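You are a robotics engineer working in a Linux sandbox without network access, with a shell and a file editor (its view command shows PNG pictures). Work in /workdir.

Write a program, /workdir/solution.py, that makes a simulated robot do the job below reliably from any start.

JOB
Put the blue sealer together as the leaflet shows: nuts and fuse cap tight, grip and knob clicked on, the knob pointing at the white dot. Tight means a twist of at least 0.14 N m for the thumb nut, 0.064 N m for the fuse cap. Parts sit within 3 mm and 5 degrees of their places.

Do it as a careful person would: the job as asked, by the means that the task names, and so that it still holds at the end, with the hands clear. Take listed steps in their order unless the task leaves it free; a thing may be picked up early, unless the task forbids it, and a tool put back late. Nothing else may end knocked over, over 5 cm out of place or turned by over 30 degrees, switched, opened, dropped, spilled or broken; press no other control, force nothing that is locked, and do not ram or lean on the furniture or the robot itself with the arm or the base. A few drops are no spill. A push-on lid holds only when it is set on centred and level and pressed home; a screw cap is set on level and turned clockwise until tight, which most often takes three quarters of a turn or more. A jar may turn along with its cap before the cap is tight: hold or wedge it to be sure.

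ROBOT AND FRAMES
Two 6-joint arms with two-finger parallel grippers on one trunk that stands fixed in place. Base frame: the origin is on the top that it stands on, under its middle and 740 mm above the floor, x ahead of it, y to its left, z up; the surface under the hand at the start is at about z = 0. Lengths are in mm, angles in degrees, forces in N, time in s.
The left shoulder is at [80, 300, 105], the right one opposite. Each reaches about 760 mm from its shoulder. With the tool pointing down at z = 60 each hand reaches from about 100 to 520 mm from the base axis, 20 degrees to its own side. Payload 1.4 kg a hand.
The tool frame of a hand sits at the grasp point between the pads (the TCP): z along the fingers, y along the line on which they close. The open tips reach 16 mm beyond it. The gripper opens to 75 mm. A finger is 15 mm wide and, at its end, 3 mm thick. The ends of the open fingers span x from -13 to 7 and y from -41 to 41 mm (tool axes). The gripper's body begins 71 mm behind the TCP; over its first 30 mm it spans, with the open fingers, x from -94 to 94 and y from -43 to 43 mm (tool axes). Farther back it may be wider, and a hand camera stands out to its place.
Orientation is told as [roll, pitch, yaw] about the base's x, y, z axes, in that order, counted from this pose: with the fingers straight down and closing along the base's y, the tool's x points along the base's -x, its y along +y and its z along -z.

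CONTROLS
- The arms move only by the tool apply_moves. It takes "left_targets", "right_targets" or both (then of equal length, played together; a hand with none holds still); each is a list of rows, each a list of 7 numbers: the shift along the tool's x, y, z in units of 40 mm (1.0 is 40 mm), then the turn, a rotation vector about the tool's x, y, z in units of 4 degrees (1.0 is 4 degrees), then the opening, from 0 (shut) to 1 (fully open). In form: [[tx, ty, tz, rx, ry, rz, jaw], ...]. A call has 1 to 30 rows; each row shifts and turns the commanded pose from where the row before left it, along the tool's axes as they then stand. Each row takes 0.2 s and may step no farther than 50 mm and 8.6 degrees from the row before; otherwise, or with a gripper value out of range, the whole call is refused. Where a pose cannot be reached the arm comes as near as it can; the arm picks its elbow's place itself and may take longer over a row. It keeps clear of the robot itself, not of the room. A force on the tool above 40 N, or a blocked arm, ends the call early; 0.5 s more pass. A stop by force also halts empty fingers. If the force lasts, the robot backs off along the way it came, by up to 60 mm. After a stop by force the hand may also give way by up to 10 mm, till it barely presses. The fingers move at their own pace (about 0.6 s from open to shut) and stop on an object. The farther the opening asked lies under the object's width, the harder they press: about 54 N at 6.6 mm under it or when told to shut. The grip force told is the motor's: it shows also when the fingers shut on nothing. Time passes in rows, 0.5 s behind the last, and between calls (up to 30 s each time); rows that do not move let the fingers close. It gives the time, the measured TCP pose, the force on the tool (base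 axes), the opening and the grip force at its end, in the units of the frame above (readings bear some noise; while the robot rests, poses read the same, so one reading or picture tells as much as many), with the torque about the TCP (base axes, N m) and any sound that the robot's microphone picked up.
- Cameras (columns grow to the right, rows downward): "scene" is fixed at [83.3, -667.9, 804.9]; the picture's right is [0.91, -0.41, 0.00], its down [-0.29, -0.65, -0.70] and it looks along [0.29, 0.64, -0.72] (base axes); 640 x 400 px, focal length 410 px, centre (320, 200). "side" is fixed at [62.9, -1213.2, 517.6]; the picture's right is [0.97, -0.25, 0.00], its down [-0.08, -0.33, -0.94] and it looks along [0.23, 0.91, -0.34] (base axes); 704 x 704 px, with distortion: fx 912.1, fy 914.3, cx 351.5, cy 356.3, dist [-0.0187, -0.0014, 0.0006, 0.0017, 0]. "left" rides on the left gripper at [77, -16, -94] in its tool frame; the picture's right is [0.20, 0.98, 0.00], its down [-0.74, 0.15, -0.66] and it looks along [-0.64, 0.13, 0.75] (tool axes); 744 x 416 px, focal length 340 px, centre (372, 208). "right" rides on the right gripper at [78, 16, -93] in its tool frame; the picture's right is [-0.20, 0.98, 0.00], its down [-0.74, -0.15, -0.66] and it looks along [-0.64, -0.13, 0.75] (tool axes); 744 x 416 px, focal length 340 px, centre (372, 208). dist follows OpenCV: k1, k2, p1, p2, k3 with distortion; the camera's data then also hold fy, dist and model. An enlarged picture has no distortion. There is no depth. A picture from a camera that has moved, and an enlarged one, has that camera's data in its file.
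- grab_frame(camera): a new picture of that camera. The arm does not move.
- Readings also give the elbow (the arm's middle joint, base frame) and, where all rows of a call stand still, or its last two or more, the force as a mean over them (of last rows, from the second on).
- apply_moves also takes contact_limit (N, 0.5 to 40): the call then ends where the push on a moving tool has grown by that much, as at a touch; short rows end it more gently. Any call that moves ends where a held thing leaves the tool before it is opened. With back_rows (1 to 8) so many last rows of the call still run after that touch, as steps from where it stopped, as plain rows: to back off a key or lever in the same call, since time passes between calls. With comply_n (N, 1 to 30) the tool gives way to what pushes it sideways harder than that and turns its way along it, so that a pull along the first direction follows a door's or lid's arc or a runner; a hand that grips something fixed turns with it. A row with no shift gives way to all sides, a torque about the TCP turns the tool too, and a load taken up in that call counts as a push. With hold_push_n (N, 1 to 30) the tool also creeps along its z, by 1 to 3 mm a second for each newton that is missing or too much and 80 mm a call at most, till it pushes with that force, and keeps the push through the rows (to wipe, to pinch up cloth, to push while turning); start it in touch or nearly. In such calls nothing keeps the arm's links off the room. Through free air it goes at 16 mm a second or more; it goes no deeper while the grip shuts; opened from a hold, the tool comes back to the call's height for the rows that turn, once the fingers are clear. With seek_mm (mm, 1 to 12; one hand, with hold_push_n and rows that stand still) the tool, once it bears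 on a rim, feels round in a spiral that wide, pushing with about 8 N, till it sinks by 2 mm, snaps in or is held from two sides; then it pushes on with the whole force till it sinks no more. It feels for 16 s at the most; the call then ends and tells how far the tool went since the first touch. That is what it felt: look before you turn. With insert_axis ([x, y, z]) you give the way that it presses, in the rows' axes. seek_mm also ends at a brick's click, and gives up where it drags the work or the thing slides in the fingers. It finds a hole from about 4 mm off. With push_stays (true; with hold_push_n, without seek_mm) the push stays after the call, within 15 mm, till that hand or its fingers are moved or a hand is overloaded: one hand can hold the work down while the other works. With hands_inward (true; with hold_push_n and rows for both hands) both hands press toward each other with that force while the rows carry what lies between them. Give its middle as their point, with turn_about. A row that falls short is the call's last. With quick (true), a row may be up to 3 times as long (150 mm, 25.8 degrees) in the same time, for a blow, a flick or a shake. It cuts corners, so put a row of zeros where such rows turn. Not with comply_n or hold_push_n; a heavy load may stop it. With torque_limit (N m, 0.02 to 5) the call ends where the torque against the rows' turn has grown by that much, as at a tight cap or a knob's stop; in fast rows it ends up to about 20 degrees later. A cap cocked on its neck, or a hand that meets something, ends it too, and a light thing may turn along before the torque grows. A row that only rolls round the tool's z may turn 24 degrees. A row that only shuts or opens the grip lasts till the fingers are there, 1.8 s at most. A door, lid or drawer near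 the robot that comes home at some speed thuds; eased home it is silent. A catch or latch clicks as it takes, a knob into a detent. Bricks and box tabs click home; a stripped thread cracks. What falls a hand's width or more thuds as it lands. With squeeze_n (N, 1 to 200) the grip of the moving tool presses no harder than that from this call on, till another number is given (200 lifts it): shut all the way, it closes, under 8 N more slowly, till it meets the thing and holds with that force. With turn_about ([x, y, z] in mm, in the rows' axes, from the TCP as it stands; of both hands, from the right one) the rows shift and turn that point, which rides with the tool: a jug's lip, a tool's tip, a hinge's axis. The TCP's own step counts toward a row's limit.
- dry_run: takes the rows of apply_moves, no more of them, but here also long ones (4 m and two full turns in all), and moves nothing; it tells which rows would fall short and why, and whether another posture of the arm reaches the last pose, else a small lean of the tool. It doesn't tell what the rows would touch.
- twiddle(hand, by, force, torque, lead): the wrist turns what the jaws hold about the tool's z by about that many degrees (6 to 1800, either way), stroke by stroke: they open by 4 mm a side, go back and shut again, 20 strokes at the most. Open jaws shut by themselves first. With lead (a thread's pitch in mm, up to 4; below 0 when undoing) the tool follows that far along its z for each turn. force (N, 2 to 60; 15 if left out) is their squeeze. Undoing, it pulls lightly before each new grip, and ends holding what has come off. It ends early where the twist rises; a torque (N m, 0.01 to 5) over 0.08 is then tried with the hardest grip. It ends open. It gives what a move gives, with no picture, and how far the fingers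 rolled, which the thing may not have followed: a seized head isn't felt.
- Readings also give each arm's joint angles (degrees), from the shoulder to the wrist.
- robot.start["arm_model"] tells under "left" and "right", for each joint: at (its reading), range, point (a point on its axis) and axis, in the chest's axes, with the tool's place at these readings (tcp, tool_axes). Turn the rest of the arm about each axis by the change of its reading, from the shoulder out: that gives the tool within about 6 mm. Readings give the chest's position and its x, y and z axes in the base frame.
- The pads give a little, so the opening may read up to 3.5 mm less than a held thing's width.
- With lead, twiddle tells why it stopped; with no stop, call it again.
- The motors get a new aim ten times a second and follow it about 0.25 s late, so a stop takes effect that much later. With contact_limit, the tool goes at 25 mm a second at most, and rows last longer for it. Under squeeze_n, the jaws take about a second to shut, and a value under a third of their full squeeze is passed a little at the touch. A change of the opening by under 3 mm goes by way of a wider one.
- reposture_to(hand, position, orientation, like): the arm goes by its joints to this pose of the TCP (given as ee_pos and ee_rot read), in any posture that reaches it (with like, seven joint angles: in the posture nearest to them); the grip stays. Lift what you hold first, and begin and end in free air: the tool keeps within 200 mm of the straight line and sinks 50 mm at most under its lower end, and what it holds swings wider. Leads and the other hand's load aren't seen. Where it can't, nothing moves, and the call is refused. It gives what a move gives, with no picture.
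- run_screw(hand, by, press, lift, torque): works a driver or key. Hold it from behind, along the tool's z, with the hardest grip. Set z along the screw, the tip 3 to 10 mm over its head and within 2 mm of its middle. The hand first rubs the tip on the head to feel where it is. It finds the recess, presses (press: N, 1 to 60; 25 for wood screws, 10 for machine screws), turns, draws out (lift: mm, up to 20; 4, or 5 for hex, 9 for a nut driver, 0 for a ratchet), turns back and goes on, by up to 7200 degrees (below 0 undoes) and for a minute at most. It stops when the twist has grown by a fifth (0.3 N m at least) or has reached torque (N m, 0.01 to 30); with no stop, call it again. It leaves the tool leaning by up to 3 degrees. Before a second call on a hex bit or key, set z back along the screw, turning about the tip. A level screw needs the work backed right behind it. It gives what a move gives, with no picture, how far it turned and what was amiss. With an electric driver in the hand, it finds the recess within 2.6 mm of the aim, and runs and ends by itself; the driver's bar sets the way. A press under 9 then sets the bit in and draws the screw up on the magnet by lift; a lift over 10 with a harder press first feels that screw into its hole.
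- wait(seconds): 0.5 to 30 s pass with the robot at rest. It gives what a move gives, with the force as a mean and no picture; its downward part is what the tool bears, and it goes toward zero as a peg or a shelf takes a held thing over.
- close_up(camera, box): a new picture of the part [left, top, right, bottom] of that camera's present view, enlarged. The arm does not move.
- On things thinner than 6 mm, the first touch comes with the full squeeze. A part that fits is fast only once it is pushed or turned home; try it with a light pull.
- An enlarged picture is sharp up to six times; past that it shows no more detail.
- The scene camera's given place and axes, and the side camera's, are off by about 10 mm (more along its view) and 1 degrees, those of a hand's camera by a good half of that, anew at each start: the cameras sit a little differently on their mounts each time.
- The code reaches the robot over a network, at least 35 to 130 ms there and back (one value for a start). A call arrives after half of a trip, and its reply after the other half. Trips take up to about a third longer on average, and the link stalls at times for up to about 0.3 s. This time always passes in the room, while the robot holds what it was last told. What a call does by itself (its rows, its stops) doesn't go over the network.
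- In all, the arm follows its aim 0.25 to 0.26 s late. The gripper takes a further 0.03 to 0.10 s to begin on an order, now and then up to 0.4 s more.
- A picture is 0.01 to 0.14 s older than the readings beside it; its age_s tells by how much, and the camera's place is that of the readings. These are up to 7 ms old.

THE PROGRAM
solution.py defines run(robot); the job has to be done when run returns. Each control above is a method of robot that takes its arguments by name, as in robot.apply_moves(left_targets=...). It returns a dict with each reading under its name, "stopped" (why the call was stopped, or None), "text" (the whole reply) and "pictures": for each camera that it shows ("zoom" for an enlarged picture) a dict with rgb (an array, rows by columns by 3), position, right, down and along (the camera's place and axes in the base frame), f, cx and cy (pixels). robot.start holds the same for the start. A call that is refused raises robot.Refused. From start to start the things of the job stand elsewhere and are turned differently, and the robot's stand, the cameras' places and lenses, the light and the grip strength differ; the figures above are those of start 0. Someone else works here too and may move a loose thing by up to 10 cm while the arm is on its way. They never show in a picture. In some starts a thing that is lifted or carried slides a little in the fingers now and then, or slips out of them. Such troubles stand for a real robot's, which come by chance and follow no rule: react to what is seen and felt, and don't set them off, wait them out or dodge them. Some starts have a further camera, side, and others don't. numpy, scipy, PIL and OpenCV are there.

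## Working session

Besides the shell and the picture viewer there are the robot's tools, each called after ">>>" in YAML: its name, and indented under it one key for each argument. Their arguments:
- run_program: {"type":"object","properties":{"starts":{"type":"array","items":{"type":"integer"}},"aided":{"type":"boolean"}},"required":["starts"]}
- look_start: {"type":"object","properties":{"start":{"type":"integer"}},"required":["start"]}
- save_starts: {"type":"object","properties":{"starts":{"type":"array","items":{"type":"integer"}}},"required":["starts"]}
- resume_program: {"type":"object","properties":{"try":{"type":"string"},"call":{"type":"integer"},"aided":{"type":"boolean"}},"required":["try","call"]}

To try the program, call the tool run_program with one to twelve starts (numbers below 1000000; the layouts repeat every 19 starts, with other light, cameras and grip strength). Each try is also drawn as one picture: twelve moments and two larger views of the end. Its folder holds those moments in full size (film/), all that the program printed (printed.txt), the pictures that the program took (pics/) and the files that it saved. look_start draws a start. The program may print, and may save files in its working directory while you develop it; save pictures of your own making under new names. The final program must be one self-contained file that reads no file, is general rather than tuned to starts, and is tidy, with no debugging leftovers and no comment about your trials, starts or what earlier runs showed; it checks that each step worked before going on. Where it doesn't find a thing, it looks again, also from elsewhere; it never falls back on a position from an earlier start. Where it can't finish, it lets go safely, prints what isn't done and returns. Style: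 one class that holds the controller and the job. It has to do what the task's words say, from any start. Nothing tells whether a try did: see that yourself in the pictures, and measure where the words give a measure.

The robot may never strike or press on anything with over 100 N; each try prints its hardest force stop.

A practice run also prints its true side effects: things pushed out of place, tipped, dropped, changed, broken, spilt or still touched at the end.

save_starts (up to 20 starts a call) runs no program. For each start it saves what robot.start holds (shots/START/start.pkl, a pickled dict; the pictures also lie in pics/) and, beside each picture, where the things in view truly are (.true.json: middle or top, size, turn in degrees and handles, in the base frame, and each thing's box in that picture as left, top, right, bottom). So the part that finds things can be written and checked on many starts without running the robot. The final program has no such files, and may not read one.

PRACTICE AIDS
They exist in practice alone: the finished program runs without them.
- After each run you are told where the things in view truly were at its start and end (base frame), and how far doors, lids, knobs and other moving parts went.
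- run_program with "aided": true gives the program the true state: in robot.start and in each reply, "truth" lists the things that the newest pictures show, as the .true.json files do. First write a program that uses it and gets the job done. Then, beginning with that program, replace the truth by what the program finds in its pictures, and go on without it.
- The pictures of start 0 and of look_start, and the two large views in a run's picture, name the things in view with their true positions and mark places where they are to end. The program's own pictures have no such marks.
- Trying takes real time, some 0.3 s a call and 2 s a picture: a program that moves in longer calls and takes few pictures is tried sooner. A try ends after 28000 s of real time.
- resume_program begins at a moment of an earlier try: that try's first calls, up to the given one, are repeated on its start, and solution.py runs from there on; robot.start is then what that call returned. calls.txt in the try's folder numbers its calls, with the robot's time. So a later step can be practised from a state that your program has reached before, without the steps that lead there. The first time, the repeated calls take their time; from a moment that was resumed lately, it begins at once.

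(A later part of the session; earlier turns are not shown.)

```bash
cd /workdir; ls; wc -l src/*.py; cat src/a_geometry.py src/c_models.py
```

```text
__pycache__
dev
pics
runs
shots
solution.py
src
start0
truth_tab.py
   171 src/a_geometry.py
   348 src/b_vision.py
   211 src/c_models.py
   462 src/d_job.py
   186 src/e_find.py
   126 src/f_plan.py
   323 src/g_handle.py
   280 src/h_fit.py
  2107 total
"""Puts the blue sealer together with two arms.

Every thing is modelled as a few convex bodies whose edges are fitted to the hand cameras' pictures.
The fingers calibrate the cameras' mounts and the sealer's base calibrates the arms. Each part is then
found, picked, measured in the hand, set in its place and checked, in the order of the leaflet.
Lengths are in mm and angles in degrees; a pose is a 4 x 4 matrix.
"""
from contextlib import suppress
from dataclasses import dataclass
from types import SimpleNamespace

import cv2
import numpy as np
from scipy import fft
from scipy.linalg import block_diag
from scipy.optimize import least_squares
from scipy.spatial import ConvexHull
from scipy.spatial.distance import cdist
from scipy.spatial.transform import Rotation

# ---------------------------------------------------------------- geometry

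X, Y, Z = range(3)
SAME = np.eye(4)
DOWN = np.diag([-1.0, 1, -1, 1])


def shift(x=0.0, y=0.0, z=0.0):
    offset = np.stack(np.broadcast_arrays(x, y, z), -1)
    pose = np.tile(SAME, offset.shape[:-1] + (1, 1))
    pose[..., :3, 3] = offset
    return pose


def turn(axis, degrees):
    angle = np.radians(degrees)
    pose = np.tile(SAME, angle.shape + (1, 1))
    a, b = (axis + 1) % 3, (axis + 2) % 3
    pose[..., a, a] = pose[..., b, b] = np.cos(angle)
    pose[..., a, b], pose[..., b, a] = -np.sin(angle), np.sin(angle)
    return pose


def nudge(step):
    """The motion given by a shift and a rotation vector."""
    step = np.asarray(step, float)
    pose = shift(*step.T[:3])
    pose[..., :3, :3] = Rotation.from_rotvec(step[..., 3:], degrees=True).as_matrix()
    return pose


def step_between(one, other):
    """The shift and rotation vector, in the axes of one pose, that lead to the other."""
    pose = inverse(one) @ other
    return np.concatenate([pose[..., :3, 3], Rotation.from_matrix(pose[..., :3, :3]).as_rotvec(degrees=True)], -1)


def inverse(pose):
    return np.linalg.inv(pose)


def apply(pose, points):
    return np.asarray(points, float) @ np.swapaxes(pose[..., :3, :3], -1, -2) + pose[..., None, :3, 3]


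def place_of(pose):
    return pose[..., :3, 3]


def yaw_of(pose):
    return np.degrees(np.arctan2(pose[..., 1, 0], pose[..., 0, 0]))


def levelled(pose, z):
    return shift(*pose[:2, 3], z) @ turn(Z, yaw_of(pose))


def length(vector):
    return np.linalg.norm(vector, axis=-1)


def unit(vector):
    return vector / np.maximum(length(vector), 1e-9)[..., None]


def grid(*values):
    """All combinations of the given values, one to a row."""
    return np.stack(np.meshgrid(*values, indexing="ij"), -1).reshape(-1, len(values)).astype(float)


# ---------------------------------------------------------------- the arms

SIDES = {"left": 1, "right": -1}
OTHER = {"left": "right", "right": "left"}
ROOTS = {hand: shift(60, 300 * side, 105) for hand, side in SIDES.items()}
LOWEST = np.array([-148, -88, -74, -178, -88, -118.0])
HIGHEST = np.array([148, 118, 85, -2, 88, 118.0])
LINKS = ((Y, (20, 0, 0)), (Y, (0, 0, 264)), (Y, (245, 0, 60)), (X, (0, 0, -74)), (Z, (0, 0, 0)))
FLANGE = shift(-44, 0, -166.3) @ DOWN


def links(root, joints):
    """The poses of an arm's links, from the shoulder to the tool."""
    poses = [root @ turn(Z, joints[..., 0])]
    for i, (axis, offset) in enumerate(LINKS, 1):
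        poses.append(poses[-1] @ shift(*offset) @ turn(axis, joints[..., i]))
    return poses + [poses[-1] @ FLANGE]


def tool_at(root, joints):
    return links(root, joints)[-1]


def joints_for(root, tool):
    """The joint angles that bring the tool to a pose; where it is out of reach, the elbow's is out of its range."""
    wrist = inverse(root) @ tool @ inverse(FLANGE)
    x, y, z = np.moveaxis(place_of(wrist), -1, 0)
    swing = np.degrees(np.arctan2(y, x))
    axes = turn(Z, -swing) @ wrist
    pitch = np.arctan2(axes[..., 0, 2], axes[..., 2, 2])
    out, up = np.hypot(x, y) - 20 + 74 * np.sin(pitch), z + 74 * np.cos(pitch)
    span, upper, fore = np.hypot(out, up), 264, np.hypot(245, 60)
    shoulder = np.arctan2(out, up) - np.arccos(np.clip((upper ** 2 + span ** 2 - fore ** 2) / (2 * upper * span), -1, 1))
    elbow = np.arccos(np.clip((span ** 2 - upper ** 2 - fore ** 2) / (2 * upper * fore), -1, 1)) - np.arctan2(245, 60)
    lean, roll = -np.arcsin(np.clip(axes[..., 1, 2], -1, 1)), np.arctan2(axes[..., 1, 0], axes[..., 1, 1])
    return np.degrees(np.stack([np.radians(swing), shoulder, elbow, pitch - shoulder - elbow, lean, roll], -1))


def read_tool(reply, hand):
    roll, pitch, yaw = reply[hand + "_ee_rot"]
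    return shift(*reply[hand + "_ee_pos"]) @ turn(Z, yaw) @ turn(Y, pitch) @ turn(X, roll) @ DOWN


def read_joints(reply, hand):
    """The joint angles, worked out from the tool's pose, which is told more finely than they are."""
    return joints_for(ROOTS[hand], read_tool(reply, hand))


def beads(start, end, radius, count):
    return np.c_[np.linspace(start, end, count), np.full(count, radius)]


# Balls (x, y, z, radius) that fill the links, by the link's number, the left hand, and a finger, from its pad outward.
LINK_BALLS = {1: beads((0, 0, 40), (0, 0, 264), 42, 6), 2: beads((0, 0, 60), (245, 0, 60), 40, 7), 3: beads((50, 0, -74), (72, 0, -74), 42, 2)}
HAND_BALLS = np.r_[beads((-44, 0, -170), (-44, 0, -105), 35, 3), beads((-10, 0, -120), (55, 0, -103), 12, 4), [(80, -16, -100, 22)],
                   beads((6, -32, -76), (6, 32, -76), 15, 4), beads((-82, -32, -82), (-82, 32, -82), 19, 4)]
FINGER_BALLS = np.r_[beads((4, 1.4, 15), (-4, 1.4, 15), 1.4, 4), beads((4.5, 2, 9), (-8, 2, 9), 2, 4),
                     beads((4.5, 2.6, 1), (-14, 2.6, 1), 2.6, 4), beads((4, 3.6, -10), (-22, 3.6, -10), 3.6, 4),
                     beads((2, 6, -24), (-32, 5, -24), 6, 4), beads((0, 10, -42), (-48, 7, -42), 9, 4),
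                     beads((-2, 12, -60), (-88, 6, -62), 12, 5)]


def hand_balls(hand, opening, load=()):
    """The middles, in the tool's frame, and the radii of the balls that fill a hand and what it holds."""
    groups = [HAND_BALLS * [1, SIDES[hand], 1, 1], FINGER_BALLS, FINGER_BALLS * [1, -1, 1, 1], np.reshape(load, (-1, 4))]
    travel = np.outer(np.repeat([0, 0.5, -0.5, 0], [len(group) for group in groups]), (0, 1, 0))
    return np.vstack(groups)[:, :3] + np.multiply.outer(opening, travel), np.vstack(groups)[:, 3]


def arm_balls(hand, root, joints, opening, load=()):
    """The middles and radii of the balls that fill an arm, from the shoulder out."""
    poses = links(root, joints)
    groups = [(link, balls[:, :3], balls[:, 3]) for link, balls in LINK_BALLS.items()] + [(6, *hand_balls(hand, opening, load))]
    return np.concatenate([apply(poses[link], middles) for link, middles, _ in groups], -2), np.concatenate([radii for *_, radii in groups])


def apart(middles, radii, others, sizes):
    """How far each of some sets of balls stays from other balls, less a margin that grows with their size."""
    both = radii[:, None] + sizes
    both += (0.35 * both).clip(None, 25)
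    return np.array([(cdist(balls, others) - both).min() for balls in middles])

# ---------------------------------------------------------------- models

def hand_bodies(opening):
    """The fingers and the gripper's body in the tool's frame."""
    tip = [(3.8, 0, 16.3), (-4.7, 0, 16.3), (5.55, 2.75, 15), (-4.7, 2.75, 15)]
    knee = [(8.4, 0.1, -11.9), (5.9, 7.35, -11.9), (-27.3, 0.1, -11.9), (-27.3, 6.35, -11.9)]
    root = [(6.95, 3.25, -50.9), (6.95, 22.6, -50.9), (-62.7, 3.25, -50.9), (-62.7, 12, -50.9)]
    slide = [(x, y, z) for x, wide in ((9, 24), (-95, 12)) for y in (1.5, wide) for z in (-53, -72)]
    bodies = [box((-95, 24), (-46, 46), (-90, -67))]
    for side in (1, -1):
        for corners, tint in ((tip + knee, "black"), (knee + root, "black"), (slide, None)):
            bodies.append(solid(np.add(corners, (0, opening / 2, 0)) * (1, side, 1), tint))
    return bodies


def base_bodies():
    """The sealer's base. Origin: on its top, midway between the terminals; x to the hinge, y to the back."""
    bodies = [box((-125, 165), (-40, 39.9), (-47.5, 0), "blue", 4.3), box((-85, 85.9), (-88, -30), (-47.5, 0), "blue", 4.3),
              box((-73, 73), (-9.6, 9.6), (0, 4)), rod((-58, -62, 0), 7.95, 0, 16, "unblue", 0.3),
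              disc((-58, -62, 16), 3.75), rod((55, -62, 0), 2.95, 0, 11.5, "any", 1),
              disc((55, -82, 0), 2.5, "white"), disc((5, -72, 0.3), 4, "red")]
    for side in (-1, 1):
        cheek = [(145 + 12 * np.cos(a), y * side, 27.7 + 12 * np.sin(a)) for a in np.linspace(0, np.pi, 19) for y in (15, 23)]
        bodies += [rod((92 * side, 0, 0), 7.9, 0, 8, "white", 0.4), rod((92 * side, 0, 0), 2.4, 8, 24.4, "brass", 0.7),
                   rod((0, 25.5 * side, 0), 2.4, 0, 18.6, "any", 0.7),
                   rod((52 * side, 25.5, 0), 2.4, 0, 6.2, "any", 1), rod((52 * side, -25.5, 0), 2.4, 0, 6.2, "any", 1),
                   box((145 + 12 * side, 145 + 15.5 * side), (-15, 15), (0, 27)),
                   solid(cheek + [(x, y * side, 0) for x in (133, 157) for y in (15, 23)], "any", creases=True),
                   disc((145, 15 * side, 27.7), 3.5, axis=Y), disc((145, 23 * side, 27.7), 3.5, axis=Y)]
    return bodies


BASE, BASE_HEIGHT = base_bodies(), 50
BASE_TOP = grid([-125, -60, 20, 90, 160], [-85, -40, 0, 40], [0])
LINK_BODIES = {1: [box((-38, 38), (-38, 38), (-20, 300))], 2: [box((-35, 280), (-38, 38), (-35, 98))],
               3: [box((-35, 105), (-38, 38), (-110, 0))], 6: [box((-98, 0), (-50, 50), (-205, -67)), box((0, 104), (-42, 42), (-135, -78))]}
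STAND = [box((-55, 55), (-55, 55), (0, 900))] + [box((15, 108), (y - 48, y + 48), (0, 145)) for y in (-300, 300)]

LEAFLET = [box((0, 1), (-210, 210), (6, 307), "white"), box((2, 160), (-150, 150), (0, 305))]
LEANING = turn(Y, 30)
NEXT_PLACE = [box((0, 200), (-500, 0), (0, 320))]
BOARD = [box((-100, 100), (-55, 55), (0, 8), "tan", 0.7), rod((-60, -30, 0), 8.7, 8, 20, "any", 0.4, creases=True),
         box((39.5, 60), (-23, 8), (8, 20), "any", creases=True), box((46, 54), (-45.5, -34), (8, 13.4), "any")] + [
    box((x - 4.8, x + 4.8), (20.5, 50), (8, 19.1), "any", creases=True) for x in (-55.3, 55.3)]
UP, TIP = np.array([0, 0, 1.0]), 16.3
PINCH = shift(z=TIP - 4)
UPSIDE_DOWN, ON_SIDE, TOPPLED = turn(X, 180), turn(X, 90), turn(Y, 90)


def along(z, *xs):
    return [(x, 0, z) for x in sorted({*xs, *np.negative(xs)})]


def extent(bodies, pose=SAME):
    """The lowest and the highest corner of the box round a model."""
    corners = np.vstack([apply(pose, body.corners) + way * body.soft for body in bodies for way in (-1, 1)])
    return corners.min(0), corners.max(0)


def grasps_of(bodies, period, long, width, depth, pinches, lying=SAME):
    """The tool's poses for pinching a part across a `width` at one of the `pinches`, from above as it is `lying`, with
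    the fingertips `depth` beyond. Also: those poses once the pads have squared the part up, and how awkward they are."""
    low, high = extent(bodies, lying)
    yaws = [0] if period < 360 and lying is SAME else [0, 180] if long or lying is TOPPLED else np.arange(0, 360, 15 if period else 360)
    at, yaw, skew, tilt, lean = grid(range(len(pinches)), yaws, spaced(15 * long, 15), np.arange(-50, 60 - 20 * long, 10), spaced(20, 10)).T
    points = apply(lying, pinches)[at.astype(int)]
    tips, sideways = points[:, Z] - low[Z] - depth * np.cos(np.radians(tilt)), abs(np.sin(np.radians(lean)))
    lowest = (points[:, Z] - low[Z] - depth).clip(1.2, 3.3)
    rise = (np.maximum(lowest, 1.2 + (width / 2 + 5.5) * sideways) + 4.7 * abs(np.sin(np.radians(tilt))) - tips).clip(0)
    keep = tips + rise + width / 2 * sideways < (high - low)[Z] - 1
    at = inverse(lying) @ shift(*(points + np.outer(rise, UP)).T)
    poses, squared = (at @ turn(Z, yaw + k * skew) @ turn(Y, tilt) @ turn(X, k * lean) @ DOWN @ shift(z=depth - TIP) for k in (1, 0))
    rough = (lean != 0) | (skew != 0) | (lying is not SAME)
    return [x[keep] for x in (poses, squared, np.full(len(keep), width), rough, abs(points[:, X]) * long / 60 + abs(lean) / 8 + abs(skew) / 10)]


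def kind_of(name, bodies, period, holds, entry, drop=0.0, rests=None, way=UP, play=2.2, squeeze=200, twist=0.0, clicks=False):
    """A kind of part. It stands on its origin and looks the same after a turn by `period`. It is taken by one of
    its `holds` (see grasps_of), the first of which serves to fit it, and may lie as they or its `rests` say.
    It comes to its place against `way`, can first touch `entry` short of it, is let go `drop` short of it
    and is taken to be there when it is seen less than `play` from it."""
    low, high = extent(bodies)
    radius, long = (high - low)[1:].max() / 2, bool(high[X] - low[X] > 50)
    inset = np.eye(3)[X if long else Z] * ((high - low) / 2 - radius).clip(0)
    grasps, squared, widths, rough, awkward = map(np.concatenate, zip(*(grasps_of(bodies, period, long, *hold) for hold in holds)))
    rests = [shift(z=-extent(bodies, rest)[0][Z]) @ rest for rest in rests or [SAME] + [hold[3] for hold in holds[1:]]]
    return SimpleNamespace(
        name=name, bodies=bodies, period=period, width=holds[0][0], entry=entry, drop=drop, rests=rests, way=way, play=play,
        squeeze=squeeze, twist=twist, clicks=clicks, long=long, low=low, high=high, middle=(low + high) / 2,
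        ends=grid([low[X], high[X]] if long else [0], [0], [0]), turns=turn(Z, np.arange(0, 360, max(period, 15))),
        balls=beads((low + high) / 2 - inset, (low + high) / 2 + inset, radius, int((high - low)[X if long else Z] / radius)),
        grasps=grasps, squared=squared, widths=widths, rough=rough, awkward=awkward)


def round_holds(width, z, depth):
    return [(width, depth, [(0, 0, z)], lying) for lying in (SAME, UPSIDE_DOWN, TOPPLED)]


def lever_bodies():
    lug = [(132 + 11 * np.cos(a), y, 11 - 11 * np.sin(a)) for a in np.linspace(0, np.pi, 19) for y in (-14, 14)]
    return [box((-143, 140.5), (-14, 14), (21, 36), "blue", 3), box((-78, 52), (-6, 6), (3.5, 21), "any", weight=0.5),
            box((-78, 52), (-6, 6), (0, 3.5), "red"), solid([*lug, *grid((121, 143), (-14, 14), [22])], "any", creases=True),
            rod((-121.5, 0, 0), 3.8, 36, 46, "unblue", 1, weight=4), *(disc((132, y, 11), 3.5, axis=Y, weight=3) for y in (-14, 14))]


STATIONS = (0, 15, 30, 45, 57)
BAR = kind_of("insulating bar", [box((-70, 70), (-7, 7), (0, 14), "red", 0.7)], 180, [(14, 4, along(10, *STATIONS))], 4)
ELEMENT = kind_of(
    "heating element", [box((-84, 84), (-2, 2), (6.6, 7.3), "any", weight=0.3)] + [
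        body for x in (-92, 92) for body in (rod((x, 0, 0), 7.9, 0, 8, "red", 0.4), disc((x, 0, 8), 3.2), disc((x, 0, 0), 3.2))], 180,
    [(4, 5, along(7, 0, 18, 36)), (15.8, 3, along(4, 92), UPSIDE_DOWN), (8, 4, along(4, 92), ON_SIDE)], 16.4, drop=7, play=4)
NUT = kind_of(
    "thumb nut", [lathe((0, 0, 0), [(10.4, 8.3), (11, 8.9), (11, 16.4), (10, 18)], "brass"), rod((0, 0, 0), 6.1, 0, 8.3, "brass"),
                  disc((0, 0, 18), 2.8), disc((0, 0, 18), 10, weight=0.5), disc((0, 0, 0), 2.8), disc((0, 0, 0), 6)], 0,
    round_holds(21.4, 13, 4), 9.6, drop=4.6, twist=0.14)
COVER = kind_of(
    "strip cover", [box((-68, 68), (-12.3, 12.3), (0, 17), "tan", 0.1, creases=True), box((-68, 68), (-20.5, 20.5), (0, 1), "tan")], 180,
    [(24.6, 5, along(10, *STATIONS)), (41, 5, along(1, *STATIONS), UPSIDE_DOWN), (17, 6, np.add(along(8.5, *STATIONS), (0, 9, 0)), ON_SIDE)],
    18.6, rests=[SAME, UPSIDE_DOWN, turn(X, 117)])
STRIP = kind_of(
    "clamp strip", [box((-65, 65), (-10, 10), (0, 8), "grey", 0.3, creases=True)] + [
        disc((x, 0, z), 2.9, weight=3) for x in (-52, 0, 52) for z in (0, 8)], 180,
    [(20, 3, along(6.5, *STATIONS)), (8, 5, along(4, *STATIONS), ON_SIDE)], 17.6, drop=13.6)
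FUSE = kind_of("fuse", [rod((0, 0, 0), 2.9, 0.1, 31.9, "grey"), *(disc((0, 0, z), 2.95, weight=2.5) for z in (0, 5.9, 26.1, 32))], 0,
               [(6, 4, [(0, 0, 24)]), (6, 3, [(0, 0, 6)], TOPPLED)], 16, play=5, squeeze=12)
KNOB = kind_of(
    "timer knob", [lathe((0, 0, 0), [(12.9, 2), (12.75, 16), (12.4, 16.5)], "grey", weight=0.4), disc((0, 0, 16.5), 12.6),
                   rod((0, 0, 0), 14.15, 0, 1.9, "any", weight=0.4), disc((0, 0, 0), 3),
                   box((-1.15, 1.15), (-12, -0.1), (16.5, 16.9), "red", weight=3)], 360,
    round_holds(26, 10.5, 4.5), 11.5, drop=2, clicks=True)
CAP = kind_of("fuse cap", [lathe((0, 0, 0), [(9.6, 0.2), (9.7, 18.5), (9.1, 21.6)], "black"), disc((0, 0, 21.6), 9, weight=0.5),
                           disc((0, 0, 0.2), 4.2, weight=0.5)], 0, round_holds(19.4, 14, 5), 17, drop=2.5, twist=0.064)
LEVER = kind_of("pressure arm", lever_bodies(), 360, [(28, 6, along(29, 0, 20, 40, 60)), (28, 6, along(26, 0, 20, 40, 60), UPSIDE_DOWN)] + [
    (36, 8, along(18, 0, 20, 40), turn(X, roll)) for roll in (90, -90)], 22, rests=[SAME, turn(Y, 2.2) @ UPSIDE_DOWN, ON_SIDE, turn(X, -90)])
PIN = kind_of(
    "hinge pin", [lathe((0, 0, 0), [(8.4, -15), (8.9, -14.5), (8.9, -0.5), (8.4, 0)], "black", axis=X),
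                  lathe((0, 0, 0), [(3, 0), (3, 47), (1.5, 49)], "any", axis=X, weight=0.7)], 360,
    [(17.8, 5, [(-8.5, 0, 0)]), (15, -3.6, [(-7.5, 0, 0)], turn(Z, 90)), (17.8, 5, [(-7.5, 0, 0)], turn(Y, -90))], 49, drop=1,
    rests=[turn(Y, 7), turn(Y, -90)], way=np.array([0, -1.0, 0]))
PIN.turns = turn(X, spaced(45, 15))
GRIP = kind_of("palm grip", [lathe((0, 0, 0), [(19.2, 13.4), (19.6, 15), (19.6, 20.7), (16.9, 23.5), (8, 25.2), (1, 26)], "black"),
                             rod((0, 0, 0), 15.4, 0, 13.4, "black"), disc((0, 0, 0), 4, weight=0.5)], 0, round_holds(39.2, 17, 8), 10, drop=2, play=3.5, clicks=True)
PEG = shift(-121.5, 0, 36)

# The leaflet's steps: each part with its place on the base.
STEPS = [(BAR, SAME), (ELEMENT, shift(z=8)), (NUT, shift(92, 0, 16)), (NUT, shift(-92, 0, 16)), (COVER, SAME),
         (STRIP, shift(0, 25.5, 1)), (STRIP, shift(0, -25.5, 1)), (NUT, shift(0, 25.5, 9)), (NUT, shift(0, -25.5, 9)),
         (FUSE, shift(-58, -62)), (KNOB, shift(55, -62)), (CAP, shift(-58, -62, 15.2)), (LEVER, shift(13, 0, 16.9)),
         (PIN, shift(145, -23, 27.7) @ turn(Z, 90)), (GRIP, shift(13, 0, 16.9) @ PEG)]


def pointed(view, pose):
    """The knob's pose, turned so that its pointer lies where a picture shows red."""
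    poses = pose @ turn(Z, np.arange(0, 360, 4))
    colours = sample(view.rgb, project(view, apply(poses, grid([0], np.arange(-9, -3), [16.8]))))
    pose = poses[cv2.GaussianBlur((np.log(colours + 8) @ TINTS["red"]).mean(1), (1, 5), 0).argmax()]
    pointer, score = fit([view], KNOB.bodies[-1:], pose, (1.5, 1.5, 0.1, 0.1, 0.1, 12), 5)
    return pose @ turn(Z, yaw_of(inverse(pose) @ pointer) * (score > 0.4))


def jostled(views, kind, pose, blur, shifts, turns):
    """The best of the poses that come from shifting a part and turning it about its middle, and its score."""
    pivot = shift(*apply(pose, kind.middle)[0])
    motions = nudge(np.c_[np.repeat(shifts, len(turns), 0), np.tile(turns, (len(shifts), 1))])
    return search(views, kind.bodies, pose, step_between(pose, pivot @ motions @ inverse(pivot) @ pose), max(blur, 1))


def centred(kind, pose, middle):
    return shift(*middle - apply(pose, kind.middle)[0]) @ pose


def identify(views, kind, guess):
    """How a part lies that may have come to rest in any way, from a picture from above and one from aside.
    Gives its pose and how well they show it."""
    middle, eye = apply(guess, kind.middle)[0], place_of(views[0].camera)
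    pixel, found = views[0].focal / length(eye - middle), []
    for rest in kind.rests:
        yaws = yaw_of(guess) + np.array([0, 180]) if kind.long else np.arange(0, 360, 360 if abs(rest[Z, Z]) > 0.9 else 15)
        shifts = grid(spaced(14, 2), spaced(14, 2), spaced(20, 20)) @ np.array([(1, 0, 0), (0, 1, 0), unit(eye - middle)])
        coarse = [jostled(views[:1], kind, centred(kind, turn(Z, yaw) @ rest, middle), 1.2 * pixel, shifts, np.outer(spaced(6 * kind.long, 1.5), UP))
                  for yaw in yaws]
        for pose, _ in sorted(coarse, key=lambda result: -result[1])[:2]:
            sight, across = unit(eye - apply(pose, kind.middle)[0]), unit(np.cross(UP, pose[:3, X if kind.long else Z] + 1e-3))
            pose = jostled(views, kind, pose, 1.5 * pixel, np.outer(spaced(40, 2), sight), np.outer(spaced(36 * kind.long, 2), across))[0]
            for size in (2, 1):
                pose = jostled(views, kind, pose, 0.7 * size * pixel, grid(*[spaced(size, size)] * 3), np.zeros((1, 3)))[0]
                pose = fit(views, kind.bodies, pose, (4, 4, 4, 8, 8, 8), max(4, size * pixel))[0]
            pose = pointed(views[0], pose) if kind is KNOB and pose[Z, Z] > 0.9 else pose
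            fits = [fit([view], kind.bodies, pose, (1.5, 1.5, 1.5, 1, 1, 1), max(4, pixel))[0] for view in views]
            found.append((fits[0], np.mean([likeness(view, kind.bodies, seen) for view, seen in zip(views, fits)])))
    pose, score = max(found, key=lambda result: result[1])
    return settled(kind, pose, eye), score


def settled(kind, pose, eye):
    """The pose, moved along the line of sight and laid flat if that is nearly how it would rest on the table."""
    middle, rest = apply(pose, kind.middle)[0], max(kind.rests, key=lambda rest: rest[Z, :3] @ pose[Z, :3])
    if not kind.long and abs(pose[Z, Z]) < 0.7:
        pose, rest = pose @ turn(Z, np.degrees(np.arctan2(-pose[Z, Y], -pose[Z, X]))), kind.rests[-1]
    flat = turn(Z, yaw_of(pose @ inverse(rest))) @ rest
    height = apply(flat, kind.middle)[0, Z]
    if abs(middle[Z] - height) > 8 or length(step_between(flat, pose)[3 + kind.long:]) > (5 if kind.long else 25):
        return pose
    return centred(kind, flat, middle + (eye - middle) * (height - middle[Z]) / (eye - middle)[Z])


def between_pads(in_hand, grasp):
    """How a part can sit between flat pads: as a grasp says, but for a shift along them and a turn about their axis."""
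    x, _, z, _, tilt, _ = step_between(PINCH, in_hand @ grasp @ PINCH)
    return PINCH @ shift(x, 0, z) @ turn(Y, tilt) @ inverse(grasp @ PINCH)
```

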